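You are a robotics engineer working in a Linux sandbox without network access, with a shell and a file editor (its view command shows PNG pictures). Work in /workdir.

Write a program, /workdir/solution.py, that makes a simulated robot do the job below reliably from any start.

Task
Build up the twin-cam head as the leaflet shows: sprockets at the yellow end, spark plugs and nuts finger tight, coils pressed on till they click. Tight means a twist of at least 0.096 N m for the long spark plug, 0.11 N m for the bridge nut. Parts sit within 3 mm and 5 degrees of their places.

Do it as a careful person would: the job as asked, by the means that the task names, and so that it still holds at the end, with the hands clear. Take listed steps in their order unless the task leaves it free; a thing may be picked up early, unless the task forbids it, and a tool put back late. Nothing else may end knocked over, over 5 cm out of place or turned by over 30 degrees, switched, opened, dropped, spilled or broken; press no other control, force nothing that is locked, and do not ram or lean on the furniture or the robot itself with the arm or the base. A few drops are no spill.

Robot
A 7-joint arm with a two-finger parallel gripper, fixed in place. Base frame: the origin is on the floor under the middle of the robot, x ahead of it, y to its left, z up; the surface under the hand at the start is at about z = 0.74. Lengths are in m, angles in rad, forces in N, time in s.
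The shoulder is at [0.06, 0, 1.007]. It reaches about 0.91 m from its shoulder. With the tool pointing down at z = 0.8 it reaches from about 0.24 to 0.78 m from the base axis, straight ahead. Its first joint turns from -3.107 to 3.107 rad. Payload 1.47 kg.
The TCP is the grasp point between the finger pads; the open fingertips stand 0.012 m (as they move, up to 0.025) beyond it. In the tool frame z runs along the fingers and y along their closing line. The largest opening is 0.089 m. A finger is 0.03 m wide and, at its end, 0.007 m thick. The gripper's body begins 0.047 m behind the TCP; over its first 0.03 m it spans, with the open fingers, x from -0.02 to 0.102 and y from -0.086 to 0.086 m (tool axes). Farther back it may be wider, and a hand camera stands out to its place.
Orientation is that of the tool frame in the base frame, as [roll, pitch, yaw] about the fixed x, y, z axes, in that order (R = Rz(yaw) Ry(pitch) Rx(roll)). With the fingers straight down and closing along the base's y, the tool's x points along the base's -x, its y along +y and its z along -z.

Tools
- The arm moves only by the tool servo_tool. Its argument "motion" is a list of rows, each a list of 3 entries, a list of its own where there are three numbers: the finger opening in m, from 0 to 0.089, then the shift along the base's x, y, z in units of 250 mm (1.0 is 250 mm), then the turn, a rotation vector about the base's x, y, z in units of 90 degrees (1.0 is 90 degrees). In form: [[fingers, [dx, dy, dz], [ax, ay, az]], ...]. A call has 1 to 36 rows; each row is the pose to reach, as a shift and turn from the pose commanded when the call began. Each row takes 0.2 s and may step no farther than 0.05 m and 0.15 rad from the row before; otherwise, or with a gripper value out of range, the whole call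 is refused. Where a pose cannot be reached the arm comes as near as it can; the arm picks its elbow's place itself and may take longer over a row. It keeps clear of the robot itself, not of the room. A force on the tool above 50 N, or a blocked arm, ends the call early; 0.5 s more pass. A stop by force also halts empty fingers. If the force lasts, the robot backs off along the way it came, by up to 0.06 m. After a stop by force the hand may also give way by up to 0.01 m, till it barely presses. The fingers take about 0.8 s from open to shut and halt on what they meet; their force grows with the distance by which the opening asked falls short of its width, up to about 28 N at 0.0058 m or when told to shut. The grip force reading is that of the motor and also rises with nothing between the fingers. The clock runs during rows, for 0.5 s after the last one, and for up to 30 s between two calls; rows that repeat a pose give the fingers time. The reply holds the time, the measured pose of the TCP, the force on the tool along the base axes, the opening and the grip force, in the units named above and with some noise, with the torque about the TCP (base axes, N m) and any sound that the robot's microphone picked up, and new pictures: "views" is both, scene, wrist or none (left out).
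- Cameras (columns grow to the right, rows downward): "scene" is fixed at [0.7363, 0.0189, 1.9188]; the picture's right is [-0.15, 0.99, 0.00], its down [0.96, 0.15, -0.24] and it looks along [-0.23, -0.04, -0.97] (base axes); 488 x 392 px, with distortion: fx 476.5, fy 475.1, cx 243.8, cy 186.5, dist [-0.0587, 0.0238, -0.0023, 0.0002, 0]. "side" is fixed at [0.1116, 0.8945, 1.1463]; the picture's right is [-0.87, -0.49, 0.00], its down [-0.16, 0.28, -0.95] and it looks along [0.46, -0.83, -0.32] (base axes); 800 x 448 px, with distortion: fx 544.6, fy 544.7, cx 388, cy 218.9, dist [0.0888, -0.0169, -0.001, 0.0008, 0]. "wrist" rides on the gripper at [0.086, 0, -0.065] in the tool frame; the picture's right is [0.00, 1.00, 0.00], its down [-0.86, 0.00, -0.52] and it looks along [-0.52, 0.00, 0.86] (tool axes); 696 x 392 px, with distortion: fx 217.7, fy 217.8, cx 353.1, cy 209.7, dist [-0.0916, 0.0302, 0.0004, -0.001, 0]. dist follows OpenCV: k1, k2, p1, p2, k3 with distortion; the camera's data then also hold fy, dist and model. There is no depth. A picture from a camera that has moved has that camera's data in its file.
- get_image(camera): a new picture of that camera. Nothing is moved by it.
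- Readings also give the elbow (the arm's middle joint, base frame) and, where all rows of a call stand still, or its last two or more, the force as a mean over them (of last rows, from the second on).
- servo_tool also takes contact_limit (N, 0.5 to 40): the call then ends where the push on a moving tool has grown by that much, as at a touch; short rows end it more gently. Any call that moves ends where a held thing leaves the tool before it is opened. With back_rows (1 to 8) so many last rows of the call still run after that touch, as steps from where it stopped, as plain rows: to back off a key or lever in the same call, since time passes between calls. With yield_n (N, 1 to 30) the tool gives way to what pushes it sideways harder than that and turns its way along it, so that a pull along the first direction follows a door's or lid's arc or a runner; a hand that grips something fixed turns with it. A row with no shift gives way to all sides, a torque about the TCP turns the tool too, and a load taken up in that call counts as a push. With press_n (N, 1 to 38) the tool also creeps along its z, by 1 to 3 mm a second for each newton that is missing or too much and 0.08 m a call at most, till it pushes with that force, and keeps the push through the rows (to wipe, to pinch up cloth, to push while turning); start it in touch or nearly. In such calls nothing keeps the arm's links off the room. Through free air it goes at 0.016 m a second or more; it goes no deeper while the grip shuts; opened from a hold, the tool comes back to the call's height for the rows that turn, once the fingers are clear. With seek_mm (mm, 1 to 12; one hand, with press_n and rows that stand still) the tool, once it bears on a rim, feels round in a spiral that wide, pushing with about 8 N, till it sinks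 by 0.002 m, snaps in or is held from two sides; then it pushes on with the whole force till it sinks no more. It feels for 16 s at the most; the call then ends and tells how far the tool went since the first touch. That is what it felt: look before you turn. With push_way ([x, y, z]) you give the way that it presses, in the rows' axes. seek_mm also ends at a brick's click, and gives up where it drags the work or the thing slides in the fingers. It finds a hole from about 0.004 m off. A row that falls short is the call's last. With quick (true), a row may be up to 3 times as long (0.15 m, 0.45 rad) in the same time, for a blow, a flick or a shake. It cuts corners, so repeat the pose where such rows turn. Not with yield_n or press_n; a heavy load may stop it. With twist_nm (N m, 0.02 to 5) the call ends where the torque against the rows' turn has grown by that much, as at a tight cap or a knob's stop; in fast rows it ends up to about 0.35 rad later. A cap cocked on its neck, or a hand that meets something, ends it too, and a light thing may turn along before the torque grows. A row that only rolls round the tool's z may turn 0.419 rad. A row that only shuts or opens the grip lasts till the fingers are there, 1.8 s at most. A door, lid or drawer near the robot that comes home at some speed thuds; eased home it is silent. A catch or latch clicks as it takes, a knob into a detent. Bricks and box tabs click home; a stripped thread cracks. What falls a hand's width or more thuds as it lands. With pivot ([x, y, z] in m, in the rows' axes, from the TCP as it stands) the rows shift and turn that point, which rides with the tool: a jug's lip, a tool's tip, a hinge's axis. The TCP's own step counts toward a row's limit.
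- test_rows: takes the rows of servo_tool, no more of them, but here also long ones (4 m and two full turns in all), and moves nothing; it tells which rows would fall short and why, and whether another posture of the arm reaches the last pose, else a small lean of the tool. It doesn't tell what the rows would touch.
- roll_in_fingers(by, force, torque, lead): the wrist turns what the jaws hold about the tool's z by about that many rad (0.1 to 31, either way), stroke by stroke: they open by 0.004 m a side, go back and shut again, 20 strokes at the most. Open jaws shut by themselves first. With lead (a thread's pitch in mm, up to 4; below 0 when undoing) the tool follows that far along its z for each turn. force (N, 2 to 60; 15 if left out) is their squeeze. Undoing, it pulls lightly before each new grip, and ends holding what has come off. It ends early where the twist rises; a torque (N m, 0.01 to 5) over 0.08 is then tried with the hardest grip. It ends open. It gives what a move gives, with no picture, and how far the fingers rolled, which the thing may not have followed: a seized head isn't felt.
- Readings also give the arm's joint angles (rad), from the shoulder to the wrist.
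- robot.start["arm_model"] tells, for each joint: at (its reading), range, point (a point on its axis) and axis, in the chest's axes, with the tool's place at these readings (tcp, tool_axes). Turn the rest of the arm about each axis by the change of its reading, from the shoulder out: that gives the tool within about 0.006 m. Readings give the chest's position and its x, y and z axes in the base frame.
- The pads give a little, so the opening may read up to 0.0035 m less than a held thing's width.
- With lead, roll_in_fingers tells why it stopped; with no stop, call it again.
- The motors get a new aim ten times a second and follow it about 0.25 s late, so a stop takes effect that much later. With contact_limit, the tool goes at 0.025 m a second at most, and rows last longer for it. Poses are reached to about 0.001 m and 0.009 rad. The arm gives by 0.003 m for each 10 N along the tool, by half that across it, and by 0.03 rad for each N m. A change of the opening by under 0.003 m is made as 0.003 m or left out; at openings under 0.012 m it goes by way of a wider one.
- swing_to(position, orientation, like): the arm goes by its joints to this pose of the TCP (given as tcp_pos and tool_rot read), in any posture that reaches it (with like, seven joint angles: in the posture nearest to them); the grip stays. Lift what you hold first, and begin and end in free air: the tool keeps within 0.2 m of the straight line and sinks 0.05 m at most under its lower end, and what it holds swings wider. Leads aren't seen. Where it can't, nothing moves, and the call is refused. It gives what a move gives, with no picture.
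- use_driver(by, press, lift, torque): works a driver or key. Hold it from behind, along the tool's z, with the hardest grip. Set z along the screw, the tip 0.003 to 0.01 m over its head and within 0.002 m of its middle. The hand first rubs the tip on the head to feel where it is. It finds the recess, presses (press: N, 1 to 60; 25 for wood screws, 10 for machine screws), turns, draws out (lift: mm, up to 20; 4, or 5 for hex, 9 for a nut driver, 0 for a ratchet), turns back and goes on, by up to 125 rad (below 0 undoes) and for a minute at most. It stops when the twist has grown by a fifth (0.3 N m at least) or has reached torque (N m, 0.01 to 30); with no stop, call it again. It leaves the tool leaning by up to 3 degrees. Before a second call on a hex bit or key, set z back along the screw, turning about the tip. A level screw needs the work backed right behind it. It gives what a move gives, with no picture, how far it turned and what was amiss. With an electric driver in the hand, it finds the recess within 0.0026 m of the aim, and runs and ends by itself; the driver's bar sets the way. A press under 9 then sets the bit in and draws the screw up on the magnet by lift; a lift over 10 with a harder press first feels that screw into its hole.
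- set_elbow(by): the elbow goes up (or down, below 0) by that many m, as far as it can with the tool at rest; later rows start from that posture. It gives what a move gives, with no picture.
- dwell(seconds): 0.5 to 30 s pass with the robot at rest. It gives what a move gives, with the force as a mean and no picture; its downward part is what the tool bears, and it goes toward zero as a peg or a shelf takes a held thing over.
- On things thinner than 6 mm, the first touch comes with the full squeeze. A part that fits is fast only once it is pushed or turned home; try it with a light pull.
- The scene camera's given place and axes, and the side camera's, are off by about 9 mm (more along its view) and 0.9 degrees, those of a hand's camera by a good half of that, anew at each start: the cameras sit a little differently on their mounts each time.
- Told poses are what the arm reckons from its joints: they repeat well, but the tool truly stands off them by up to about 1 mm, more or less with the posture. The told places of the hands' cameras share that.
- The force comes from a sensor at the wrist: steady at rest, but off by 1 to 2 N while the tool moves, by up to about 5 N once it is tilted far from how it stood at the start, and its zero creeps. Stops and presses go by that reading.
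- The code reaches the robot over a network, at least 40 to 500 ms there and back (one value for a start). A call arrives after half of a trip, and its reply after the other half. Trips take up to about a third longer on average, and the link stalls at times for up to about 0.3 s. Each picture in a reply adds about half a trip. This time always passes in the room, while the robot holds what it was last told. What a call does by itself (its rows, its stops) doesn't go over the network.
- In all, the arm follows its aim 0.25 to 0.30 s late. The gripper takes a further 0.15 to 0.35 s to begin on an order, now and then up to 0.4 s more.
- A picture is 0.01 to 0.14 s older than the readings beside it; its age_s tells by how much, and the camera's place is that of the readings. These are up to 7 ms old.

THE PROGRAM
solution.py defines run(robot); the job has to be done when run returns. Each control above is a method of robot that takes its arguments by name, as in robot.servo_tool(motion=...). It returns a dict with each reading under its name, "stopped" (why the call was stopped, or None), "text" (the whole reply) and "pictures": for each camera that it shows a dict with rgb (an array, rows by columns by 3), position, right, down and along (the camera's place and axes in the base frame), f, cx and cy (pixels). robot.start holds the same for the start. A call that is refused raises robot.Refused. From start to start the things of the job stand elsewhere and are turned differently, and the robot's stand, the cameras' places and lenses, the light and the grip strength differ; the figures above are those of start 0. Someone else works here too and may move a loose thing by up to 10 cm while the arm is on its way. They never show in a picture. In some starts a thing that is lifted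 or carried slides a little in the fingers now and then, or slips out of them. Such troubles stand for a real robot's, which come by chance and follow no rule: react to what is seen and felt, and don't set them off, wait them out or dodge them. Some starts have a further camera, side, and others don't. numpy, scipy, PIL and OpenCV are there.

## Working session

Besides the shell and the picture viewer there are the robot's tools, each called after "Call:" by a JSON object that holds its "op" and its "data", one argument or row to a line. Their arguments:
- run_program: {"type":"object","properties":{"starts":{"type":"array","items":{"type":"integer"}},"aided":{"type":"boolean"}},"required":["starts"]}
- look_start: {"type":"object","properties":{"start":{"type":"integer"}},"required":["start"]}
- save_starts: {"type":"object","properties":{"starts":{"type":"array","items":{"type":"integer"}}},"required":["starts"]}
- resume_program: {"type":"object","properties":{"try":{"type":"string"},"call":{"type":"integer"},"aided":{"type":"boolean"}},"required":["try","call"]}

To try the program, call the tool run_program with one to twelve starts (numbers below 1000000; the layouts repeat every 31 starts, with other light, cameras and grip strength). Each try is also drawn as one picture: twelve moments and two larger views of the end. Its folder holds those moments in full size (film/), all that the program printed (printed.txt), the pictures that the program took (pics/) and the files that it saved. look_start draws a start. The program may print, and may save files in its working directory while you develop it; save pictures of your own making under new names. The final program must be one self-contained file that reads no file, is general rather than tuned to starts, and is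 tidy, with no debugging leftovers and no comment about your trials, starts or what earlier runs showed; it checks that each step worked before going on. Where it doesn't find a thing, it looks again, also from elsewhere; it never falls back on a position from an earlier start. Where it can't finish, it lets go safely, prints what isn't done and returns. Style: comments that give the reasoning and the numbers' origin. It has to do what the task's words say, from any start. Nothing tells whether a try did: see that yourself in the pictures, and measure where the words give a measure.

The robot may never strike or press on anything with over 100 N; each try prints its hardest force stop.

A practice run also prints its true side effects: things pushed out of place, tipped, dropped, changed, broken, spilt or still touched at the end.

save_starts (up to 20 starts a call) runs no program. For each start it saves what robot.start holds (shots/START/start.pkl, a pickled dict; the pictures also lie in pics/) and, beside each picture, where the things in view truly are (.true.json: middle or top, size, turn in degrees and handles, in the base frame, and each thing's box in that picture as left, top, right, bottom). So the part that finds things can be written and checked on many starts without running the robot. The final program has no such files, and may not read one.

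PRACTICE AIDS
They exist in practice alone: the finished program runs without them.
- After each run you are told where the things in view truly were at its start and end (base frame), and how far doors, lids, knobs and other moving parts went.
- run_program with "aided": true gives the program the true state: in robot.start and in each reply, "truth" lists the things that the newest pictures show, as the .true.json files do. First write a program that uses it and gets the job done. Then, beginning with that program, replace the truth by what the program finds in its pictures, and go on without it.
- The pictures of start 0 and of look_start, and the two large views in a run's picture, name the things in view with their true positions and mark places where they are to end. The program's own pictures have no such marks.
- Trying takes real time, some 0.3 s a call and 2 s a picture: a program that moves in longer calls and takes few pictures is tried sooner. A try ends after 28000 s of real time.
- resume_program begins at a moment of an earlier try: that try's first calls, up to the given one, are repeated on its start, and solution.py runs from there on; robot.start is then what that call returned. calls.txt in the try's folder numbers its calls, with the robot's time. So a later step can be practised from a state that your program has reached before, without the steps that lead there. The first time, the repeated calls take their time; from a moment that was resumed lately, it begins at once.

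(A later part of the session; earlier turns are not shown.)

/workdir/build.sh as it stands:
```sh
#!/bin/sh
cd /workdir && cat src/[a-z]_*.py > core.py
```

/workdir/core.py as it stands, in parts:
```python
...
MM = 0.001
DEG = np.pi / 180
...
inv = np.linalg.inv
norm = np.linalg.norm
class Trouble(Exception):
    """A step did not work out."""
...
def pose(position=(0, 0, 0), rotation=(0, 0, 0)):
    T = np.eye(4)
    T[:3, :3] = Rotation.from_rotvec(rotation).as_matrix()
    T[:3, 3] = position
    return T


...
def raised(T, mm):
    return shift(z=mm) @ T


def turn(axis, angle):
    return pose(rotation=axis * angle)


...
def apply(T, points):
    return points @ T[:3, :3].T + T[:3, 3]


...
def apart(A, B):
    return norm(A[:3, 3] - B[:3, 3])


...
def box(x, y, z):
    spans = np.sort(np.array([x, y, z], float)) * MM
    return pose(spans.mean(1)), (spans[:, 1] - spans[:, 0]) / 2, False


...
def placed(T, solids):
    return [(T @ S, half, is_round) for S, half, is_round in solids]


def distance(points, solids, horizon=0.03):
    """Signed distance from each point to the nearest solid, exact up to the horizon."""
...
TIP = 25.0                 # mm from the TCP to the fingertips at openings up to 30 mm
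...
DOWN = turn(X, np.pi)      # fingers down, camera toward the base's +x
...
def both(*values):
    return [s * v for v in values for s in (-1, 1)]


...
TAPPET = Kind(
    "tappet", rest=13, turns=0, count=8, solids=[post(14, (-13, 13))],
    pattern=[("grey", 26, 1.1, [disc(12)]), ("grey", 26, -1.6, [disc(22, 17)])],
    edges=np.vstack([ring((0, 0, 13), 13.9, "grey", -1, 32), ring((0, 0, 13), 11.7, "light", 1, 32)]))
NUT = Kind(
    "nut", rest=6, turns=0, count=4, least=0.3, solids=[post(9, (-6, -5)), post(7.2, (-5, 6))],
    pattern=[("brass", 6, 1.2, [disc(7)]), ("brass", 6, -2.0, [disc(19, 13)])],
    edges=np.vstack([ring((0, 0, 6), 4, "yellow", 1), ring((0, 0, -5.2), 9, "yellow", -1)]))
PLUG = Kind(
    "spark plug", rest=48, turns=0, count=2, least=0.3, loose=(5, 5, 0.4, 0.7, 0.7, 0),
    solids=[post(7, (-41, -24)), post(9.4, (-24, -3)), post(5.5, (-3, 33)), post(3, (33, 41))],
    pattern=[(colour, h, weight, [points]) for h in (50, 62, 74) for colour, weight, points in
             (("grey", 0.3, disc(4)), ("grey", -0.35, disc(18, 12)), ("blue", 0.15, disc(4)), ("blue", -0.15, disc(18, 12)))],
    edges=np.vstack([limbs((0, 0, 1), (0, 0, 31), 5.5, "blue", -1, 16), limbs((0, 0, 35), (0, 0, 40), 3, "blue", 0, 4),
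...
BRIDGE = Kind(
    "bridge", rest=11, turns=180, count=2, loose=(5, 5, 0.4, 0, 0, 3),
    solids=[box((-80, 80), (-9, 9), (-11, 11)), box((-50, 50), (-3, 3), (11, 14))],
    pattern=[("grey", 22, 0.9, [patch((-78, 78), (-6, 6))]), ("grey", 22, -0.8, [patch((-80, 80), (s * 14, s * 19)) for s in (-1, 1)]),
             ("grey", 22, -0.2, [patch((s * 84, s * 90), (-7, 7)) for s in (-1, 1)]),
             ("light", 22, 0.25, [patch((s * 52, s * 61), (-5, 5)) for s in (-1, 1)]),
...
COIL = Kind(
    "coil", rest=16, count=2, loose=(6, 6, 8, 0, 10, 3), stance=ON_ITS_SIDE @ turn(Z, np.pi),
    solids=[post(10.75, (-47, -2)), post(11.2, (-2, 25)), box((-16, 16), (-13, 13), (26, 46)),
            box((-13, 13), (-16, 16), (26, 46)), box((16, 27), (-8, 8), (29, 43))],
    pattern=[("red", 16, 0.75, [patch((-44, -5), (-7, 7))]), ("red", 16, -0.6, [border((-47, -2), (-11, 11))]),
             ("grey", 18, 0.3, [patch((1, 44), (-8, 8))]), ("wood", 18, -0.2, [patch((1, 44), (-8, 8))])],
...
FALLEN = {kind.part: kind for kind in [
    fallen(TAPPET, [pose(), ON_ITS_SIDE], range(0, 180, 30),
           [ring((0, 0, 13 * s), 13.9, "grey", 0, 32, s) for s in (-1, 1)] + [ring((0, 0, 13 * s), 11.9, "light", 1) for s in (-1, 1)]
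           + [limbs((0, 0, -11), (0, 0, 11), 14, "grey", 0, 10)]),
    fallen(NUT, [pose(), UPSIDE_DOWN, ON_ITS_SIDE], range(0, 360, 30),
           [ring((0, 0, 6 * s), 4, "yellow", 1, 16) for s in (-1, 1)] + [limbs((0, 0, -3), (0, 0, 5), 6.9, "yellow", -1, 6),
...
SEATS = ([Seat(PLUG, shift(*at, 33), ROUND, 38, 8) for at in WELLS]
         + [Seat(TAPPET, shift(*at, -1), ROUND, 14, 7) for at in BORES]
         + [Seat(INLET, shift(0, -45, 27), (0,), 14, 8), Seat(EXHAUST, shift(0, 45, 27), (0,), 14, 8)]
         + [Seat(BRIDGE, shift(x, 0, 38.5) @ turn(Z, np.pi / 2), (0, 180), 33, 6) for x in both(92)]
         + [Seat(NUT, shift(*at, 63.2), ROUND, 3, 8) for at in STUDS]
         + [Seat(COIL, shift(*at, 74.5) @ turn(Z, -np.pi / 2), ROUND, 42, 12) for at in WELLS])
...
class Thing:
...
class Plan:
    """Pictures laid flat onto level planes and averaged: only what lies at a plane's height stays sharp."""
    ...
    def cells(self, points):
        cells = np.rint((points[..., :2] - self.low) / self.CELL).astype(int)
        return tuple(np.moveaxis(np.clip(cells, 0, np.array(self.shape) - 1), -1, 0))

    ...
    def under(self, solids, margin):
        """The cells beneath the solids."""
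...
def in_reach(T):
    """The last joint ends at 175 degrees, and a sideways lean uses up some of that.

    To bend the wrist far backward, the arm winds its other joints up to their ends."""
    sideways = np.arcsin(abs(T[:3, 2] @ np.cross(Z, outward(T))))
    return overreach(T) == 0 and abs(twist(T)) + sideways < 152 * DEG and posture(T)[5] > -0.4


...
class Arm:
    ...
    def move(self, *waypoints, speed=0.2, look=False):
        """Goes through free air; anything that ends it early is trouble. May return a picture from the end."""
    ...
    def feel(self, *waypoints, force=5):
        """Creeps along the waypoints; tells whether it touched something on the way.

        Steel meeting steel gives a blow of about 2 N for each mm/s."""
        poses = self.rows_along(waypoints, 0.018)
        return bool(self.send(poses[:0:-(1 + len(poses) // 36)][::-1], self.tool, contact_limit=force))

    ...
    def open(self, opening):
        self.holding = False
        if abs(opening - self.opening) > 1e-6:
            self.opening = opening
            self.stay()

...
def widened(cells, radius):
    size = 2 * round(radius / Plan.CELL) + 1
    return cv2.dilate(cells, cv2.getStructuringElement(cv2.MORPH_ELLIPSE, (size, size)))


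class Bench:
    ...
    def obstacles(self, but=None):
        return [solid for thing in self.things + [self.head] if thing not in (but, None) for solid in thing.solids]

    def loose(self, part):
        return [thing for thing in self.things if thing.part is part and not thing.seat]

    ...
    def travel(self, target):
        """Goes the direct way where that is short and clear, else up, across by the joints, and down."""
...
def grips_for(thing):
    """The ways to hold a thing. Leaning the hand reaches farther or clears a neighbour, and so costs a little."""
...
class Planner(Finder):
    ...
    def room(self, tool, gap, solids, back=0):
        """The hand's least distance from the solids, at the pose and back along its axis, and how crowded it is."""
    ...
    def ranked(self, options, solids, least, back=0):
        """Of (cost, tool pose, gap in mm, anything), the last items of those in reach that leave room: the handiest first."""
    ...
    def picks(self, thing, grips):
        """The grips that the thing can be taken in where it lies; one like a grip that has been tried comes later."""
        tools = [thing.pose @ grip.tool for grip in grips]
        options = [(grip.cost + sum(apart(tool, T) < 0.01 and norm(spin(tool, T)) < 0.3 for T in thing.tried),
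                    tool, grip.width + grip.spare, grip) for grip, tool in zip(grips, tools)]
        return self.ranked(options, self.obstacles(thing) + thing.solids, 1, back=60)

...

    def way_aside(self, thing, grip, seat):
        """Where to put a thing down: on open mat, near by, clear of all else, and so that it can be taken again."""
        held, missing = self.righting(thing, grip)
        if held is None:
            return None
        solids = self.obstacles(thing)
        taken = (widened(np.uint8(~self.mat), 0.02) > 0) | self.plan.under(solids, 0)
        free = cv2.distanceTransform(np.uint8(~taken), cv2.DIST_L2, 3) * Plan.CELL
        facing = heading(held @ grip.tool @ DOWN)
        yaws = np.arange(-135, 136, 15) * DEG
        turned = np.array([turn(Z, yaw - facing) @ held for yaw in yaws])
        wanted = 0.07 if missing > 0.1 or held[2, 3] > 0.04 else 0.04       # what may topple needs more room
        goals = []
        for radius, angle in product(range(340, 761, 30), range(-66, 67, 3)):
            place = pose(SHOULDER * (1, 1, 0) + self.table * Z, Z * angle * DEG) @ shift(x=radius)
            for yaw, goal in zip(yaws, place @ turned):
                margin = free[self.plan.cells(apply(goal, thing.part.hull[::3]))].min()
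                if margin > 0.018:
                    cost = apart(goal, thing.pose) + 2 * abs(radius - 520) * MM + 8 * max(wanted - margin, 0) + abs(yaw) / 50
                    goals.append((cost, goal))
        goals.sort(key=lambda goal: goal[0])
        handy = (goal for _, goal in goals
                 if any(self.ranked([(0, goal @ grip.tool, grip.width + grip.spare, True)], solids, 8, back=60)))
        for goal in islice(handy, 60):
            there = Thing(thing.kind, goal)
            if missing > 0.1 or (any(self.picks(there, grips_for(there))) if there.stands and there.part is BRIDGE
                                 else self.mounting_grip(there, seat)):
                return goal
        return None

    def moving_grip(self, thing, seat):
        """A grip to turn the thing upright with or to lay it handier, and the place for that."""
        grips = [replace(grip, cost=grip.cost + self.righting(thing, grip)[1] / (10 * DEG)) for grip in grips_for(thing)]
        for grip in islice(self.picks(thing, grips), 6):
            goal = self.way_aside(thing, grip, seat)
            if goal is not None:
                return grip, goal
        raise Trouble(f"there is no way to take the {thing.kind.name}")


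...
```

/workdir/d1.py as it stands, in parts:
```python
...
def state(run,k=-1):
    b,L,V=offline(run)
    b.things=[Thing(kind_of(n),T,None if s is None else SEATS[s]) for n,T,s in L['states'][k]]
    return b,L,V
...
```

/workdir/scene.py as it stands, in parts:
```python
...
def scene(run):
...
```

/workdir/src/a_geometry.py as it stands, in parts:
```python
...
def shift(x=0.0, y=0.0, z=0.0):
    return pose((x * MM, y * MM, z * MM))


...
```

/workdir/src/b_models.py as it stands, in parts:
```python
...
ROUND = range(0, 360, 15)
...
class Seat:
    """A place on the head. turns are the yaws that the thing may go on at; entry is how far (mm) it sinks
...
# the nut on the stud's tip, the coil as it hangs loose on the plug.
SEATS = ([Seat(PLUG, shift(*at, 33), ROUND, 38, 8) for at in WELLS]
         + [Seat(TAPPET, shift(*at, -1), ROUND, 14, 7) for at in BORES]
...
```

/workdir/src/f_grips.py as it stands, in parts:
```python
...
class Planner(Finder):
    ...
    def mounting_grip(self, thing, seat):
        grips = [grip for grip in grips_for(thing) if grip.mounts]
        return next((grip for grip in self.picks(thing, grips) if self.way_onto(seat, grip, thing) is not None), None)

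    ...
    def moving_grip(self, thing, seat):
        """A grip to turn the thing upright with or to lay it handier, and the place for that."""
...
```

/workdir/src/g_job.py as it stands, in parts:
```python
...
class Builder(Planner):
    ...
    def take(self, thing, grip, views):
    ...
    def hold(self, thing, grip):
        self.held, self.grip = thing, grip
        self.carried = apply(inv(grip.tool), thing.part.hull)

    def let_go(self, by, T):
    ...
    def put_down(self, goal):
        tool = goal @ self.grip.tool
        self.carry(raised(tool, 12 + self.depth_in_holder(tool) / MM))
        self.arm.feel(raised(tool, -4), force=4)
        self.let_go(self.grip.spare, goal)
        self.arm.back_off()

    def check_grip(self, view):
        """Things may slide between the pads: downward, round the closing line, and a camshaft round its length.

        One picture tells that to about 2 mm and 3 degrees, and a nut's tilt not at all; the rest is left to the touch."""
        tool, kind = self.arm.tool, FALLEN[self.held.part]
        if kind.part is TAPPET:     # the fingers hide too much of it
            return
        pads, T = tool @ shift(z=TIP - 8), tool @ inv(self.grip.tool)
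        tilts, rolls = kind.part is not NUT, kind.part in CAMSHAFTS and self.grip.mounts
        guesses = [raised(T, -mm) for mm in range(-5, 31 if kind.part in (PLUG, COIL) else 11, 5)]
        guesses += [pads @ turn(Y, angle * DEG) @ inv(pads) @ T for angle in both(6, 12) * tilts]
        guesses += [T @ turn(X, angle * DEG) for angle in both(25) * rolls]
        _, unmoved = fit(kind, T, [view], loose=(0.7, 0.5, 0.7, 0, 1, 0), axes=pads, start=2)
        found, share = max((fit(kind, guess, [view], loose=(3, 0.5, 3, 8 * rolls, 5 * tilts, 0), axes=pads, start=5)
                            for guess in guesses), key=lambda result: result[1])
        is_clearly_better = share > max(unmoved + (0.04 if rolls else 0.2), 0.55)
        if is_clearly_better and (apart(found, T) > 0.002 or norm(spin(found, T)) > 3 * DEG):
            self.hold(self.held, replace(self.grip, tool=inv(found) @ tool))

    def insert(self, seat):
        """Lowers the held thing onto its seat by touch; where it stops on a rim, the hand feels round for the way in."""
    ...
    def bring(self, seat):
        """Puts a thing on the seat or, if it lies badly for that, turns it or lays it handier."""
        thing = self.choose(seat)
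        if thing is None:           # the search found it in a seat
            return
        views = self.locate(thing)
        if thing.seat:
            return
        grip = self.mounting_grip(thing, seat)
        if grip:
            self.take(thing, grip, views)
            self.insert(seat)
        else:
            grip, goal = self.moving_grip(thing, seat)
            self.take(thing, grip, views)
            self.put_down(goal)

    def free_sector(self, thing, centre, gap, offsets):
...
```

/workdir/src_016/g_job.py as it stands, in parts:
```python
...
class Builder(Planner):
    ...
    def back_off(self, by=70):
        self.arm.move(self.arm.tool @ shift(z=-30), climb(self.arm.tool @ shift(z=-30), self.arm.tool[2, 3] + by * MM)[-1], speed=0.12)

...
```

```bash
cd /workdir; cat d6.py; cat scene.py | head -30; grep -n "def hand_points" -B22 -A22 src/a_geometry.py
```

```text
from scene import *
import random,collections
random.seed(int(sys.argv[1])); t0=time.time()
res=collections.Counter()
for run in sys.argv[2:]:
    b=scene(run); allthings=list(b.things)
    for part,first in ((PLUG,0),(TAPPET,2),(BRIDGE,12),(NUT,14),(COIL,18)):
        done={s.part for s in SEATS[:first]}
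        b.things=[t for t in allthings if t.part not in done and t.part is not part]+[Thing(s.part,b.head.pose@s.pose,s) for s in SEATS[:first]]
        n=0
        while n<12:
            T=pose(b.head.pose[:3,3]+(random.uniform(-.2,.13),random.uniform(-.3,.3),0),Z*random.random()*6.28)@random.choice(FALLEN[part].stances)
            T=raised(T,(b.table-apply(T,part.hull)[:,2].min())/MM)
            d=distance(apply(T,part.hull),b.obstacles()).min()
            if not 0<d<.02: continue
            n+=1; th=Thing(FALLEN[part],T)
            r=any(b.picks(th,grips_for(th))); res[part.name,r]+=1
            if not r: print(run,show(th),np.round(apply(inv(b.head.pose),T[:3,3])*1000),[(o.kind.name,round(d*1000)) for o in b.things+[b.head] for d in [distance(apply(th.pose,th.part.hull),o.solids,.06).min()] if d<.04],flush=True)
print(sorted(res.items()),round(time.time()-t0))
"""rebuild a surveyed scene from a run's log.txt (no pictures needed)"""
from dev import *
import re
NAMES={k.name:k for k in (LEAFLET,TRAY,CRADLE,RACK,INLET,EXHAUST,BRIDGE,COIL,PLUG,TAPPET,NUT)}
def scene(run):
    class FakeArm: gap=.089
    b=Builder(FakeArm())
    for l in open(f'/workdir/runs/{run}/log.txt'):
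        m=re.match(r'eye.*head \[(.*)\] (\S+)',l)
        if m: b.head=Thing(HEAD,pose(np.array(m[1].split(),float),Z*float(m[2])*DEG)); b.table=b.head.pose[2,3]-.08
        m=re.match(r'    ([a-z ]+) \[(.*)\] (-?\d+)$',l)
        if m and m[1] in NAMES:
            k=NAMES[m[1]]
            if k is LEAFLET: b.things=[]
            b.things.append(Thing(k,pose(np.array(m[2].split(),float),Z*float(m[3])*DEG)@k.stance))
    b.plan=Plan([],b.table,(0.05,-0.9),(1.15,0.9)); g=b.plan.grid-b.head.pose[:2,3]
    b.mat=(g[...,0]>-.22)&(g[...,0]<.42)&(abs(g[...,1])<.56)
    return b
140-    for S, half, is_round in solids:
141-        grid = np.stack(np.meshgrid(*[np.linspace(-1, 1, int(2 * h / step) + 2) for h in half]), -1).reshape(-1, 3)
142-        grid = grid[np.abs(grid).max(1) > 0.999]
143-        if is_round:
144-            grid[:, :2] = unit(grid[:, :2]) * np.abs(grid[:, :2]).max(1, keepdims=True)
145-        points.append(apply(S, grid * half))
146-    return np.vstack(points)
147-
148-
149-# ---------------------------------------------------------------- the hand
150-
151-TIP = 25.0                 # mm from the TCP to the fingertips at openings up to 30 mm
152-OPEN = 0.089
153-DOWN = turn(X, np.pi)      # fingers down, camera toward the base's +x
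154-
155-
156-def tip_length(gap):
157-    """The fingers ride on 55 mm links, so their tips draw back from 25 to 12 mm as they open."""
158-    return np.sqrt(55 ** 2 - (gap / MM / 2 - 9) ** 2) - 30
159-
160-
161-@lru_cache(maxsize=None)
162:def hand_points(gap_mm):
163-    """Points on what the camera sees of the hand, and on the rest of it, in the tool frame."""
164-    tip, inner = tip_length(gap_mm * MM), gap_mm / 2
165-    fingers, links = [], []
166-    for s in (-1, 1):
167-        fingers += [box((-15, 15), (s * inner, s * (inner + 8)), (tip - 4, tip)),
168-                    box((-15, 15), (s * inner, s * (inner + 11.5)), (tip - 42, tip - 5))]
169-        links += [box((-15, 15), (s * (inner + 2), s * (inner + 24)), (tip - 56, tip - 38)),
170-                  box((-15, 15), (s * (inner + 5), s * (inner + 48)), (tip - 75, tip - 52))]
171-    palm = [box((-26, 37), (-52, 52), (-78, -47))]
172-    body = [box((-38, 38), (-52, 52), (-150, -78)), box((-62, -38), (-18, 18), (-120, -78))]
173-    camera = [box((68, 110), (-18, 18), (-97, -50)), box((38, 85), (-9, 9), (-128, -75))]
174-    # No stud fits between points that are 7 mm apart.
175-    return (np.vstack([skin(fingers, 0.004), skin(links + palm, 0.007)]),
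176-            np.vstack([skin(body + camera, 0.007), skin([post(50, (-300, -150))], 0.014)]))
```

```bash
cd /workdir; (timeout 560 python3 d6.py 1 025_start20 024_start13 > v/o1.txt 2>&1 &) ; timeout 560 python3 d6.py 2 025_start1 024_start16 > v/o2.txt 2>&1; sleep 20; cat v/o1.txt v/o2.txt | sed 's/z\[.*x\[[^]]*\]//' | cut -c5-230
```

```text
start20 F_PLUG [0.4629 0.0569 0.7504]  [-157.  -57.  -71.] [('tray', 28), ('bridge', 10), ('tappet', 19), ('head', 31)]
start20 F_PLUG [ 0.63   -0.1718  0.7504]  [ 71. 110. -71.] [('head', 15)]
start20 F_TAPPET [ 0.627  -0.017   0.7547]  [-84. 107. -66.] [('head', 6)]
start20 F_TAPPET [ 0.4109 -0.0127  0.754 ]  [ -88. -109.  -67.] [('head', 12)]
start20 F_NUT [0.4977 0.0265 0.75  ]  [-127.  -22.  -71.] [('head', 13)]
start20 F_NUT [ 0.6025 -0.2183  0.75  ]  [118.  82. -71.] [('head', 7)]
start20 F_NUT [ 0.4275 -0.204   0.75  ]  [104. -93. -71.] [('head', 2)]
start20 F_NUT [ 0.63   -0.0287  0.75  ]  [-72. 110. -71.] [('head', 18)]
start20 F_NUT [0.5449 0.0283 0.747 ]  [-129.   25.  -74.] [('head', 16)]
start20 F_NUT [ 0.413  -0.0051  0.747 ]  [ -95. -107.  -74.] [('head', 15)]
start20 F_COIL [ 0.6353 -0.2133  0.757 ]  [113. 115. -64.] [('head', 13)]
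start20 F_COIL [ 0.3693 -0.3223  0.757 ]  [ 222. -151.  -64.] [('rack', 3)]
start20 F_COIL [ 0.5564 -0.2566  0.757 ]  [156.  36. -64.] [('cradle', 5), ('head', 10)]
start13 F_PLUG [0.6911 0.0036 0.7502]  [ -4. 121. -71.] [('tappet', 11), ('head', 24)]
start13 F_PLUG [0.45   0.0034 0.7502]  [  -4. -120.  -71.] [('bridge', 39), ('bridge', 2), ('head', 12)]
start13 F_PLUG [ 0.4358 -0.1229  0.7502]  [ 123. -134.  -71.] [('rack', 4), ('head', 14)]
start13 F_TAPPET [ 0.3813 -0.272   0.7545]  [ 272. -189.  -66.] [('rack', 2), ('coil', 6)]
start13 F_BRIDGE [0.6814 0.0137 0.7518]  [-14. 112. -69.] [('head', 6)]
start13 F_NUT [0.5802 0.1129 0.7498]  [-113.   10.  -71.] [('head', 0)]
start13 F_NUT [ 0.6174 -0.1296  0.7498]  [130.  48. -71.] [('cradle', 22), ('head', 18)]
start13 F_NUT [ 0.6629 -0.087   0.7498]  [ 87.  93. -71.] [('head', 0)]
start13 F_NUT [ 0.4763 -0.119   0.7498]  [119. -94. -71.] [('rack', 35), ('head', 11)]
start13 F_NUT [0.5426 0.1287 0.7468]  [-129.  -27.  -74.] [('head', 17)]
start13 F_COIL [0.4327 0.0124 0.7568]  [ -13. -137.  -64.] [('head', 6)]
start13 F_COIL [0.4611 0.0535 0.7568]  [ -54. -109.  -64.] [('head', 10)]
start13 F_COIL [0.6566 0.1246 0.7568]  [-125.   87.  -64.] [('tray', 28), ('head', 11)]
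start13 F_COIL [0.6916 0.0684 0.7568]  [-68. 122. -64.] [('head', 9)]
bridge', False), 1), (('bridge', True), 23), (('coil', False), 7), (('coil', True), 17), (('nut', False), 11), (('nut', True), 13), (('spark plug', False), 5), (('spark plug', True), 19), (('tappet', False), 3), (('tappet', Tr
start1 F_PLUG [0.5358 0.1201 0.7506]  [-120.   16.  -71.] [('tappet', 23), ('head', 3)]
start1 F_PLUG [0.4224 0.0855 0.7506]  [-85. -98. -71.] [('bridge', 8), ('tappet', 31), ('head', 5)]
start1 F_PLUG [ 0.5217 -0.1259  0.7506]  [126.   1. -71.] [('head', 14)]
start1 F_TAPPET [0.422  0.0898 0.7549]  [-89. -98. -66.] [('bridge', 15), ('head', 0)]
start1 F_BRIDGE [ 0.4111 -0.0127  0.7552]  [  13. -109.  -66.] [('head', 1)]
start1 F_NUT [0.6206 0.0849 0.7502]  [-84. 100. -71.] [('head', 7)]
start1 F_NUT [ 0.5537 -0.1242  0.7502]  [125.  33. -71.] [('head', 13)]
start1 F_NUT [ 0.6165 -0.0882  0.7502]  [ 89.  96. -71.] [('head', 2)]
start1 F_NUT [0.4087 0.0246 0.7472]  [ -24. -111.  -74.] [('head', 20)]
start1 F_NUT [ 0.4457 -0.1114  0.7502]  [112. -75. -71.] [('head', 0)]
start1 F_NUT [ 0.344  -0.2949  0.7502]  [ 295. -176.  -71.] [('rack', 5), ('coil', 29)]
start1 F_COIL [0.6367 0.0076 0.7572]  [ -7. 116. -64.] [('head', 8)]
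start1 F_COIL [0.4074 0.0019 0.7572]  [  -2. -113.  -64.] [('head', 14)]
start16 F_PLUG [ 0.5558 -0.0758  0.75  ]  [125.  36. -71.] [('cradle', 15), ('inlet camshaft', 24), ('head', 6)]
start16 F_PLUG [0.5373 0.216  0.75  ]  [-167.   17.  -71.] [('tray', 0), ('head', 32)]
start16 F_PLUG [0.3892 0.0338 0.75  ]  [  15. -131.  -71.] [('tappet', 5), ('head', 10)]
start16 F_PLUG [0.4699 0.1654 0.75  ]  [-116.  -50.  -71.] [('head', 2)]
start16 F_PLUG [ 0.3866 -0.0225  0.75  ]  [  72. -134.  -71.] [('rack', 24), ('tappet', 8), ('head', 11)]
start16 F_TAPPET [0.6216 0.0172 0.7543]  [ 32. 101. -66.] [('bridge', 3), ('head', 2)]
start16 F_TAPPET [ 0.5746 -0.0714  0.7536]  [120.  54. -67.] [('cradle', 19), ('inlet camshaft', 31), ('head', 4)]
start16 F_TAPPET [0.6175 0.1512 0.7536]  [-102.   97.  -67.] [('head', 0)]
start16 F_NUT [ 0.6214 -0.0397  0.7466]  [ 89. 101. -74.] [('head', 9)]
start16 F_NUT [0.4765 0.1749 0.7496]  [-126.  -44.  -71.] [('head', 14)]
start16 F_NUT [0.4193 0.0422 0.7496]  [   7. -101.  -71.] [('head', 8)]
start16 F_NUT [0.6106 0.0324 0.7496]  [ 17.  90. -71.] [('head', 1)]
start16 F_NUT [ 0.6255 -0.0507  0.7496]  [100. 105. -71.] [('head', 15)]
start16 F_NUT [ 0.4143 -0.0312  0.7496]  [  80. -106.  -71.] [('head', 14)]
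start16 F_COIL [ 0.4026 -0.1372  0.7566]  [ 186. -118.  -64.] [('rack', 2)]
start16 F_COIL [ 0.643  -0.002   0.7566]  [ 51. 123. -64.] [('head', 20)]
start16 F_COIL [ 0.4238 -0.0563  0.7566]  [105. -97. -64.] [('cradle', 28), ('rack', 21), ('head', 1)]
start16 F_COIL [ 0.459  -0.0888  0.7566]  [138. -61. -64.] [('cradle', 4), ('rack', 34), ('head', 4)]
bridge', False), 1), (('bridge', True), 23), (('coil', False), 6), (('coil', True), 18), (('nut', False), 12), (('nut', True), 12), (('spark plug', False), 8), (('spark plug', True), 16), (('tappet', False), 4), (('tappet', Tr
```

```bash
cd /workdir; cp -r src src_025; sed -n 1,138p src/a_geometry.py; sed -n 286,322p src/b_models.py; grep -n "^FALLEN" -B22 -A10 src/b_models.py
```

```text
"""Builds up the twin-cam head in the leaflet's order: plugs, tappets, camshafts, bridges, nuts, coils.

All seeing is done with the wrist camera. Every thing has a small model: a colour pattern that finds it
in pictures laid flat onto the table, edges that fix its pose, and solids that the hand has to keep clear
of. Sizes were measured in close pictures and are written in mm; poses are 4 x 4 matrices in m.
"""
import heapq
from contextlib import suppress
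from dataclasses import dataclass, field, replace
from functools import cached_property, lru_cache
from itertools import islice, product

import cv2
import numpy as np
from scipy import fft, ndimage, sparse
from scipy.optimize import least_squares
from scipy.sparse.csgraph import dijkstra
from scipy.spatial.transform import Rotation

MM = 0.001
DEG = np.pi / 180
X, Y, Z = np.eye(3)
inv = np.linalg.inv
norm = np.linalg.norm


class Trouble(Exception):
    """A step did not work out."""


class Short(Trouble):
    """The arm could not take a pose from the posture it was in."""


class Gone(Trouble):
    """A thing is not where it was expected."""

    def __init__(self, thing):
        super().__init__(f"the {thing.kind.name} is not where it was expected")
        self.thing = thing


class Missing(Exception):
    """A thing is nowhere to be seen."""


# ---------------------------------------------------------------- frames and solids

def pose(position=(0, 0, 0), rotation=(0, 0, 0)):
    T = np.eye(4)
    T[:3, :3] = Rotation.from_rotvec(rotation).as_matrix()
    T[:3, 3] = position
    return T


def shift(x=0.0, y=0.0, z=0.0):
    return pose((x * MM, y * MM, z * MM))


def raised(T, mm):
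    return shift(z=mm) @ T


def turn(axis, angle):
    return pose(rotation=axis * angle)


def nudged(T, step):
    """T moved by six numbers in its own frame: a shift and a rotation vector."""
    return T @ pose(step[:3], step[3:])


def apply(T, points):
    return points @ T[:3, :3].T + T[:3, 3]


def spin(A, B):
    """The rotation vector, in base axes, that takes A's orientation to B's."""
    return Rotation.from_matrix(B[:3, :3] @ A[:3, :3].T).as_rotvec()


def between(A, B, share):
    T = pose(rotation=spin(A, B) * share) @ A
    T[:3, 3] = A[:3, 3] + share * (B[:3, 3] - A[:3, 3])
    return T


def heading(T):
    return np.arctan2(T[1, 0], T[0, 0])


def apart(A, B):
    return norm(A[:3, 3] - B[:3, 3])


def wrapped(angle):
    return (angle + np.pi) % (2 * np.pi) - np.pi


def unit(v):
    return v / (norm(v, axis=-1, keepdims=True) + 1e-12)


# A solid is (pose, half sizes, whether it is a cylinder about its own z).

def box(x, y, z):
    spans = np.sort(np.array([x, y, z], float)) * MM
    return pose(spans.mean(1)), (spans[:, 1] - spans[:, 0]) / 2, False


def post(radius, z, x=0, y=0):
    return shift(x, y, np.mean(z)), np.array([radius, radius, abs(z[1] - z[0]) / 2]) * MM, True


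def shaft(radius, x):
    return placed(turn(Y, np.pi / 2), [post(radius, x)])[0]


def placed(T, solids):
    return [(T @ S, half, is_round) for S, half, is_round in solids]


def distance(points, solids, horizon=0.03):
    """Signed distance from each point to the nearest solid, exact up to the horizon."""
    nearest = np.full(len(points), horizon)
    low, high = points.min(0) - horizon, points.max(0) + horizon
    for S, half, is_round in solids:
        extent = np.abs(S[:3, :3]) @ half
        if np.any(S[:3, 3] + extent < low) or np.any(S[:3, 3] - extent > high):
            continue
        q = np.abs((points - S[:3, 3]) @ S[:3, :3])
        d = np.c_[np.hypot(q[:, 0], q[:, 1]), q[:, 2]] - half[1:] if is_round else q - half
        nearest = np.minimum(nearest, norm(np.maximum(d, 0), axis=1) + np.minimum(d.max(1), 0))
    return nearest


def skin(solids, step):
    """Points all over the solids' faces, about a step apart."""
@dataclass(eq=False)
class Thing:
    kind: Kind
    pose: np.ndarray
    seat: Seat = None           # once it is on the head
    share: float = 0.0          # of its edges that matched when it was last examined
    rolled: float = 0.0         # rad that it has been screwed down
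    is_squared: bool = False    # a coil that has been turned true on its plug
    has_clicked: bool = False
    tried: list = field(default_factory=list)       # tool poses that it has been gripped at

    @property
    def part(self):
        return self.kind.part

    @property
    def solids(self):
        return placed(self.pose, self.kind.solids)

    @property
    def axis(self):
        return self.pose[:3, 0 if self.part in (INLET, EXHAUST, BRIDGE) else 2]

    @property
    def stands(self):
        return abs(self.axis[2]) > 0.75

    @property
    def level(self):
        """Its frame, turned so that z points about up and, where it lies, x along it."""
        if self.part is BRIDGE:
            return max((self.pose @ R for R in FACES + [ON_ITS_SIDE, inv(ON_ITS_SIDE)]), key=lambda T: T[2, 2])
        if self.stands:
            return self.pose @ turn(X, np.pi * (self.axis[2] < 0))
        T, side = self.pose.copy(), unit(np.cross(Z, self.axis))
        T[:3, :3] = np.c_[self.axis, side, np.cross(self.axis, side)]
        return T
194-STANDING_COIL = replace(
195-    COIL, rest=59, stance=pose(), turns=0, loose=(5, 5, 5, 2, 2, 0), least=0.5,
196-    edges=np.vstack([COIL.edges, rectangle((-12, 12), (-12, 12), 47, "light", 0, 8), rectangle((16, 27), (-8, 8), 43, "light", 0, 5)]),
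197-    pattern=[("grey", 104, 0.5, [disc(13)]), ("grey", 104, -0.4, [disc(36, 29)]), ("red", 24, 1.0, [disc(9)]),
198-             ("red", 24, -1.0, [disc(40, 30)])])
199-
200-LYING_PLUG = replace(
201-    PLUG, rest=8, stance=ON_ITS_SIDE, turns=360, least=0.45,
202-    pattern=[("grey", 10, 0.8, [patch((-38, 34), (-3.5, 3.5))]), ("grey", 10, -0.8, [patch((-40, 40), (s * 13, s * 18)) for s in (-1, 1)]),
203-             ("light", 10, 0.3, [patch((0, 28), (-3, 3))]), ("light", 10, -0.3, [patch((-39, -26), (-4, 4))])])
204-LOOKS = {INLET: [INLET], EXHAUST: [EXHAUST], BRIDGE: [BRIDGE], COIL: [COIL, STANDING_COIL], PLUG: [PLUG, LYING_PLUG],
205-         TAPPET: [TAPPET], NUT: [NUT]}
206-
207-
208-def fallen(part, stances, yaws, edges):
209-    """After a fall a thing may lie any way up and on any background, so all its edges count."""
210-    return replace(part, edges=np.vstack(edges), loose=(6, 6, 6, 10 * (part is not COIL), 10, 10),
211-                   stances=tuple(turn(Z, yaw * DEG) @ stance for stance in stances
212-                                 for yaw in (yaws if abs(stance[2, 2]) < 0.5 or part.turns else (0,))))
213-
214-
215-FACES = [turn(X, k * np.pi / 2) for k in range(4)]
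216:FALLEN = {kind.part: kind for kind in [
217-    fallen(TAPPET, [pose(), ON_ITS_SIDE], range(0, 180, 30),
218-           [ring((0, 0, 13 * s), 13.9, "grey", 0, 32, s) for s in (-1, 1)] + [ring((0, 0, 13 * s), 11.9, "light", 1) for s in (-1, 1)]
219-           + [limbs((0, 0, -11), (0, 0, 11), 14, "grey", 0, 10)]),
220-    fallen(NUT, [pose(), UPSIDE_DOWN, ON_ITS_SIDE], range(0, 360, 30),
221-           [ring((0, 0, 6 * s), 4, "yellow", 1, 16) for s in (-1, 1)] + [limbs((0, 0, -3), (0, 0, 5), 6.9, "yellow", -1, 6),
222-            ring((0, 0, -5.5), 8.8, "yellow", -1, flare=-1), ring((0, 0, 6), 6.9, "yellow", -1, 16, 1)]),
223-    fallen(PLUG, [ON_ITS_SIDE], (0, 180),
224-           [limbs((0, 0, 0), (0, 0, 30), 5.5, "grey", 0, 12), limbs((0, 0, -39), (0, 0, -26), 7, "light", 1, 8),
225-            limbs((0, 0, -23), (0, 0, -18), 9.4, "grey", 0, 3), limbs((0, 0, 35), (0, 0, 40), 3, "grey", 0, 3),
226-            hoop((0, 0, -41), -Z, 6.5, X, "light", 1, ROUND), hoop((0, 0, -24), Z, 7.5, X, "light", 1, ROUND)]),
```

```bash
cd /workdir; python3 - <<'E'
p='src/f_grips.py'; s=open(p).read()
old='''        solids = self.obstacles(thing)
        taken = (widened(np.uint8(~self.mat), 0.02) > 0) | self.plan.under(solids, 0)
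        free = cv2.distanceTransform(np.uint8(~taken), cv2.DIST_L2, 3) * Plan.CELL
        facing'''
new='''        solids, free = self.obstacles(thing), self.open_mat(thing)
        facing'''
assert old in s; s=s.replace(old,new)
old='''    def way_aside(self'''
new='''    def open_mat(self, but):
        """How far each cell of the plan is from the nearest thing, or from the mat's rim."""
        taken = (widened(np.uint8(~self.mat), 0.02) > 0) | self.plan.under(self.obstacles(but), 0)
        return cv2.distanceTransform(np.uint8(~taken), cv2.DIST_L2, 3) * Plan.CELL

    def way_aside(self'''
s=s.replace(old,new)
old='''        raise Trouble(f"there is no way to take the {thing.kind.name}")
'''
new='''        return None, None

    def way_to_shove(self, thing):
        """For a thing too near something else for any grip: the path on which the shut fingers push it toward open mat.

        They push through its middle, so that it goes about straight; it is looked at again afterwards anyway."""
        solids, free = self.obstacles(thing), np.minimum(self.open_mat(thing), 0.05)
        hull = apply(thing.pose, thing.part.hull)
        middle = np.r_[thing.pose[:2, 3], max(hull[:, 2].min() + 0.003, thing.pose[2, 3] - 0.005)]
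        nearest = min(distance(hull, solids).min(), 0) - 0.002
        options = []
        for angle in np.arange(0, 360, 15) * DEG:
            way = turn(Z, angle)[:3, 0]
            lengths = takewhile(lambda s: distance(hull + s * way, solids).min() > nearest, np.arange(1, 13) * 0.01)
            gain, length = max([(0, 0)] + [(np.mean(free[self.plan.cells(hull + s * way)] - free[self.plan.cells(hull)]) - s / 20, s)
                                           for s in lengths])
            for yaw, pitch, roll in product((0, 90, 180, 270), [0] + both(18, 35, 50), [0] + both(20)) if gain > 0.002 else ():
                tool = turn(Z, angle + yaw * DEG) @ DOWN @ turn(X, roll * DEG) @ turn(Y, pitch * DEG)
                tips = apply(tool, np.array(list(product(both(15), both(8), [TIP]))) * MM)
                tool[:3, 3] = middle - tips[tips[:, 2] < tips[:, 2].min() + 0.001].mean(0)
                fingers = placed(tool, [box((-15, 15), (-11.5, 11.5), (TIP - 42, TIP))])
                behind = next(s for s in count(0.01, 0.004) if distance(hull + s * way, fingers).min() > 0.002)
                path = [pose(s * way) @ tool for s in np.linspace(-behind, length + 0.004 - behind, 5)]
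                cost = (abs(pitch) + abs(roll)) / 50 - gain / 0.01 + sum(apart(path[0], T) < 0.02 for T in thing.tried)
                options.append((cost, path[0], 0, path))
        for path in self.ranked(options, solids + thing.solids, 1, back=60):
            if all(in_reach(T) and self.room(T, 0, solids, back=40)[0] > 0.001 for T in path):
                return path
        raise Trouble(f"there is no way to take the {thing.kind.name}")
'''
assert old in s; s=s.replace(old,new); open(p,'w').write(s)
p='src/a_geometry.py'; s=open(p).read()
s=s.replace("from itertools import islice, product","from itertools import count, islice, product, takewhile"); open(p,'w').write(s)
E
./build.sh; grep -n "\bcount\b" core.py | cut -c1-140
cat > d6.py <<'E'
from scene import *
import random,collections
random.seed(int(sys.argv[1])); t0=time.time()
res=collections.Counter()
for run in sys.argv[2:]:
    b=scene(run); allthings=list(b.things)
    for part,first in ((PLUG,0),(TAPPET,2),(BRIDGE,12),(NUT,14),(COIL,18)):
        done={s.part for s in SEATS[:first]}
        b.things=[t for t in allthings if t.part not in done and t.part is not part]+[Thing(s.part,b.head.pose@s.pose,s) for s in SEATS[:first]]
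        n=0
        while n<12:
            T=pose(b.head.pose[:3,3]+(random.uniform(-.2,.13),random.uniform(-.3,.3),0),Z*random.random()*6.28)@random.choice(FALLEN[part].stances)
            T=raised(T,(b.table-apply(T,part.hull)[:,2].min())/MM)
            d=distance(apply(T,part.hull),b.obstacles()).min()
            if not 0<d<.02: continue
            n+=1; th=Thing(FALLEN[part],T)
            r=any(b.picks(th,grips_for(th))); steps=[]
            if not r:
                where=np.round(apply(inv(b.head.pose),T[:3,3])*1000)[:2],[(o.kind.name,round(d*1000)) for o in b.things+[b.head] for d in [distance(apply(th.pose,th.part.hull),o.solids,.06).min()] if d<.04]
                t1=time.time()
                while not r and len(steps)<3:
                    try: path=b.way_to_shove(th)
                    except Trouble: break
                    step=(path[-1]-path[0])[:3,3]; th.pose=pose(step)@th.pose; steps.append(round(norm(step)*1000)); r=any(b.picks(th,grips_for(th)))
                print(run[9:],part.name,*where,steps,'OK' if r else 'FAIL',round(time.time()-t1),flush=True)
            res[part.name,r]+=1
print(sorted(res.items()),round(time.time()-t0))
E
(timeout 560 python3 d6.py 1 025_start20 024_start13 > v/o1.txt 2>&1 &) ; timeout 560 python3 d6.py 2 025_start1 024_start16 > v/o2.txt 2>&1; sleep 10; cat v/o1.txt v/o2.txt | cut -c1-300
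```

```text
11:from itertools import count, islice, product, takewhile
194:def ring(centre, radius, colour, rising, count=24, flare=0):
196:    t = np.arange(count) * 2 * np.pi / count
208:def line(a, b, normal, colour, rising, count):
209:    return edge(np.linspace(a, b, count), unit(np.subtract(b, a)), normal, colour, rising)
212:def rectangle(x, y, z, colour, rising, count):
214:    return np.vstack([line((x[0] + 2, at, z), (x[1] - 2, at, z), out, colour, rising, count) for at, out in zip(y, (-Y, Y))]
215:                     + [line((at, y[0] + 2, z), (at, y[1] - 2, z), out, colour, rising, count) for at, out in zip(x, (-X, X))])
218:def limbs(a, b, radius, colour, rising, count):
220:    return np.vstack([edge(np.linspace(a, b, count), unit(np.subtract(b, a)), 0, colour, rising, r)
260:    count: int = 1
300:    "tappet", rest=13, turns=0, count=8, solids=[post(14, (-13, 13))],
305:    "nut", rest=6, turns=0, count=4, least=0.3, solids=[post(9, (-6, -5)), post(7.2, (-5, 6))],
310:    "spark plug", rest=48, turns=0, count=2, least=0.3, loose=(5, 5, 0.4, 0.7, 0.7, 0),
318:    "bridge", rest=11, turns=180, count=2, loose=(5, 5, 0.4, 0, 0, 3),
363:    "coil", rest=16, count=2, loose=(6, 6, 8, 0, 10, 3), stance=ON_ITS_SIDE @ turn(Z, np.pi),
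385:    """After a fall a thing may lie any way up and on any background, so all its edges count."""
607:                # Steep views count most: in them tall things hide least.
642:        for _ in range(most or kind.count + 3):
716:    """Misses beyond the scale belong to some other edge, and count for less and less (Cauchy's loss)."""
940:            count = int(max(apart(start, target) / (0.2 * speed), norm(spin(start, target)) / 0.13)) + 1
941:            poses += [between(start, target, i / count) for i in range(1, count + 1)]
1248:                if len(chosen) < part.count and all(distance(core, other.solids).min() > -0.003 for other in chosen):
1262:                if offset or all(len(self.loose(part)) == part.count for part in LOOKS):
1421:        labels, count = ndimage.label(widened(np.uint8(change > 0.2), 0.004))
1422:        blobs = sorted((plans[0].grid[labels == i + 1] for i in range(count)), key=len, reverse=True)
1676:                behind = next(s for s in count(0.01, 0.004) if distance(hull + s * way, fingers).min() > 0.002)
20 spark plug [-157.  -57.] [('tray', 28), ('bridge', 10), ('tappet', 19), ('head', 31)] [34] OK 4
20 spark plug [ 71. 110.] [('head', 15)] [] FAIL 12
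20 tappet [-84. 107.] [('head', 6)] [] FAIL 12
20 tappet [ -88. -109.] [('head', 12)] [] FAIL 9
20 nut [-127.  -22.] [('head', 13)] [] FAIL 26
20 nut [118.  82.] [('head', 7)] [] FAIL 36
20 nut [104. -93.] [('head', 2)] [] FAIL 28
20 nut [-72. 110.] [('head', 18)] [] FAIL 33
20 nut [-129.   25.] [('head', 16)] [] FAIL 31
20 nut [ -95. -107.] [('head', 15)] [] FAIL 23
20 coil [113. 115.] [('head', 13)] [] FAIL 17
20 coil [ 222. -151.] [('rack', 3)] [124] OK 3
20 coil [156.  36.] [('cradle', 5), ('head', 10)] [] FAIL 8
13 spark plug [ -4. 121.] [('tappet', 11), ('head', 24)] [94] OK 3
13 spark plug [  -4. -120.] [('bridge', 39), ('bridge', 2), ('head', 12)] [] FAIL 7
13 spark plug [ 123. -134.] [('rack', 4), ('head', 14)] [34] OK 4
13 tappet [ 272. -189.] [('rack', 2), ('coil', 6)] [] FAIL 0
13 bridge [-14. 112.] [('head', 6)] [] FAIL 26
13 nut [-113.   10.] [('head', 0)] [] FAIL 25
13 nut [130.  48.] [('cradle', 22), ('head', 18)] [] FAIL 32
1 spark plug [-120.   16.] [('tappet', 23), ('head', 3)] [] FAIL 11
1 spark plug [-85. -98.] [('bridge', 8), ('tappet', 31), ('head', 5)] [] FAIL 4
1 spark plug [126.   1.] [('head', 14)] [] FAIL 10
1 tappet [-89. -98.] [('bridge', 15), ('head', 0)] [] FAIL 3
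1 bridge [  13. -109.] [('head', 1)] [] FAIL 21
1 nut [-84. 100.] [('head', 7)] [] FAIL 27
1 nut [125.  33.] [('head', 13)] [] FAIL 29
1 nut [89. 96.] [('head', 2)] [] FAIL 28
1 nut [ -24. -111.] [('head', 20)] [] FAIL 23
1 nut [112. -75.] [('head', 0)] [] FAIL 25
1 nut [ 295. -176.] [('rack', 5), ('coil', 29)] [] FAIL 7
1 coil [ -7. 116.] [('head', 8)] [124, 24] OK 64
1 coil [  -2. -113.] [('head', 14)] [] FAIL 22
16 spark plug [125.  36.] [('cradle', 15), ('inlet camshaft', 24), ('head', 6)] [] FAIL 2
16 spark plug [-167.   17.] [('tray', 0), ('head', 32)] [114] OK 2
16 spark plug [  15. -131.] [('tappet', 5), ('head', 10)] [64] OK 2
16 spark plug [-116.  -50.] [('head', 2)] [] FAIL 12
16 spark plug [  72. -134.] [('rack', 24), ('tappet', 8), ('head', 11)] [] FAIL 1
16 tappet [ 32. 101.] [('bridge', 3), ('head', 2)] [] FAIL 1
16 tappet [120.  54.] [('cradle', 19), ('inlet camshaft', 31), ('head', 4)] [] FAIL 4
16 tappet [-102.   97.] [('head', 0)] [24] FAIL 30
```

```bash
cd /workdir; sed -n 262,276p src/b_models.py; python3 - <<'E'
p='src/f_grips.py'; s=open(p).read()
s=s.replace("next(s for s in count(0.01, 0.004) if","next(s for s in np.arange(0.01, 0.3, 0.004) if"); open(p,'w').write(s)
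p='src/a_geometry.py'; s=open(p).read()
s=s.replace("import count, islice","import islice"); open(p,'w').write(s)
p='src/b_models.py'; s=open(p).read()
s=s.replace("SEATS = ([Seat(PLUG, shift(*at, 33), ROUND, 38, 8)","PLUG_SLIDE = 32             # mm of plain ceramic along which a plug may slide in the fingers, unseen\nSEATS = ([Seat(PLUG, shift(*at, 33), ROUND, 38 + PLUG_SLIDE, 8)"); open(p,'w').write(s)
p='src/g_job.py'; s=open(p).read()
old='''        self.carried = apply(inv(grip.tool), thing.part.hull)
'''
new='''        slides = (0, PLUG_SLIDE) if thing.part is PLUG else (0,)
        self.carried = np.vstack([apply(inv(grip.tool) @ shift(z=-mm), thing.part.hull) for mm in slides])
'''
assert old in s; s=s.replace(old,new)
old='''        if kind.part is TAPPET:     # the fingers hide too much of it
'''
new='''        if kind.part in (TAPPET, PLUG):     # their edges run along the pads' own
'''
assert old in s; s=s.replace(old,new)
s=s.replace("31 if kind.part in (PLUG, COIL) else 11","31 if kind.part is COIL else 11")
old='''            self.insert(seat)
        else:
            grip, goal = self.moving_grip(thing, seat)
            self.take(thing, grip, views)
            self.put_down(goal)
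'''
new='''            return self.insert(seat)
        grip, goal = self.moving_grip(thing, seat)
        if grip:
            self.take(thing, grip, views)
            return self.put_down(goal)
        self.shove(thing)
'''
assert old in s; s=s.replace(old,new)
old='''    def check_grip(self, view):'''
new='''    def shove(self, thing):
        arm, path = self.arm, self.way_to_shove(thing)
        thing.tried.append(path[0])
        self.travel(path[0] @ shift(z=-60))
        arm.open(0.0)
        if not arm.feel(path[0]):
            arm.feel(path[-1], force=8)
            thing.kind, thing.pose = FALLEN[thing.part], pose((arm.tool - path[0])[:3, 3]) @ thing.pose
        arm.move(arm.tool @ shift(z=-60), speed=0.08)
        arm.back_off()

    def check_grip(self, view):'''
s=s.replace(old,new); open(p,'w').write(s)
E
./build.sh; cat > d19.py <<'E'
from d1 import *
b,L,V=state('025_start20'); th=b.loose(COIL)[0]
p=b.way_to_shove(th); print(p[0],p[-1][:3,3]); th.pose=pose((p[-1]-p[0])[:3,3])@th.pose
print(b.mounting_grip(th,SEATS[19]) is not None, any(b.picks(th,grips_for(th))))
E
python3 d19.py
```

```text
@dataclass(eq=False)
class Seat:
    """A place on the head. turns are the yaws that the thing may go on at; entry is how far (mm) it sinks
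    from the first touch it can make; release is by how many mm the fingers open to leave it."""
    part: Kind
    pose: np.ndarray
    turns: tuple
    entry: float
    release: float


# In the leaflet's order. Heights over the deck follow from the sizes: the plug as it stands on its thread,
# the nut on the stud's tip, the coil as it hangs loose on the plug.
SEATS = ([Seat(PLUG, shift(*at, 33), ROUND, 38, 8) for at in WELLS]
         + [Seat(TAPPET, shift(*at, -1), ROUND, 14, 7) for at in BORES]
[[-0.2588 -0.9659 -0.      0.3534]
 [-0.9659  0.2588  0.     -0.33  ]
 [ 0.      0.     -1.      0.7741]
 [ 0.      0.      0.      1.    ]] [ 0.3674 -0.2778  0.7741]
True True
```

```bash
cd /workdir; timeout 500 python3 mock.py 017_start1 2>&1 | tail -2
```

```text
The head is built up.
sim 1469 real 59
```

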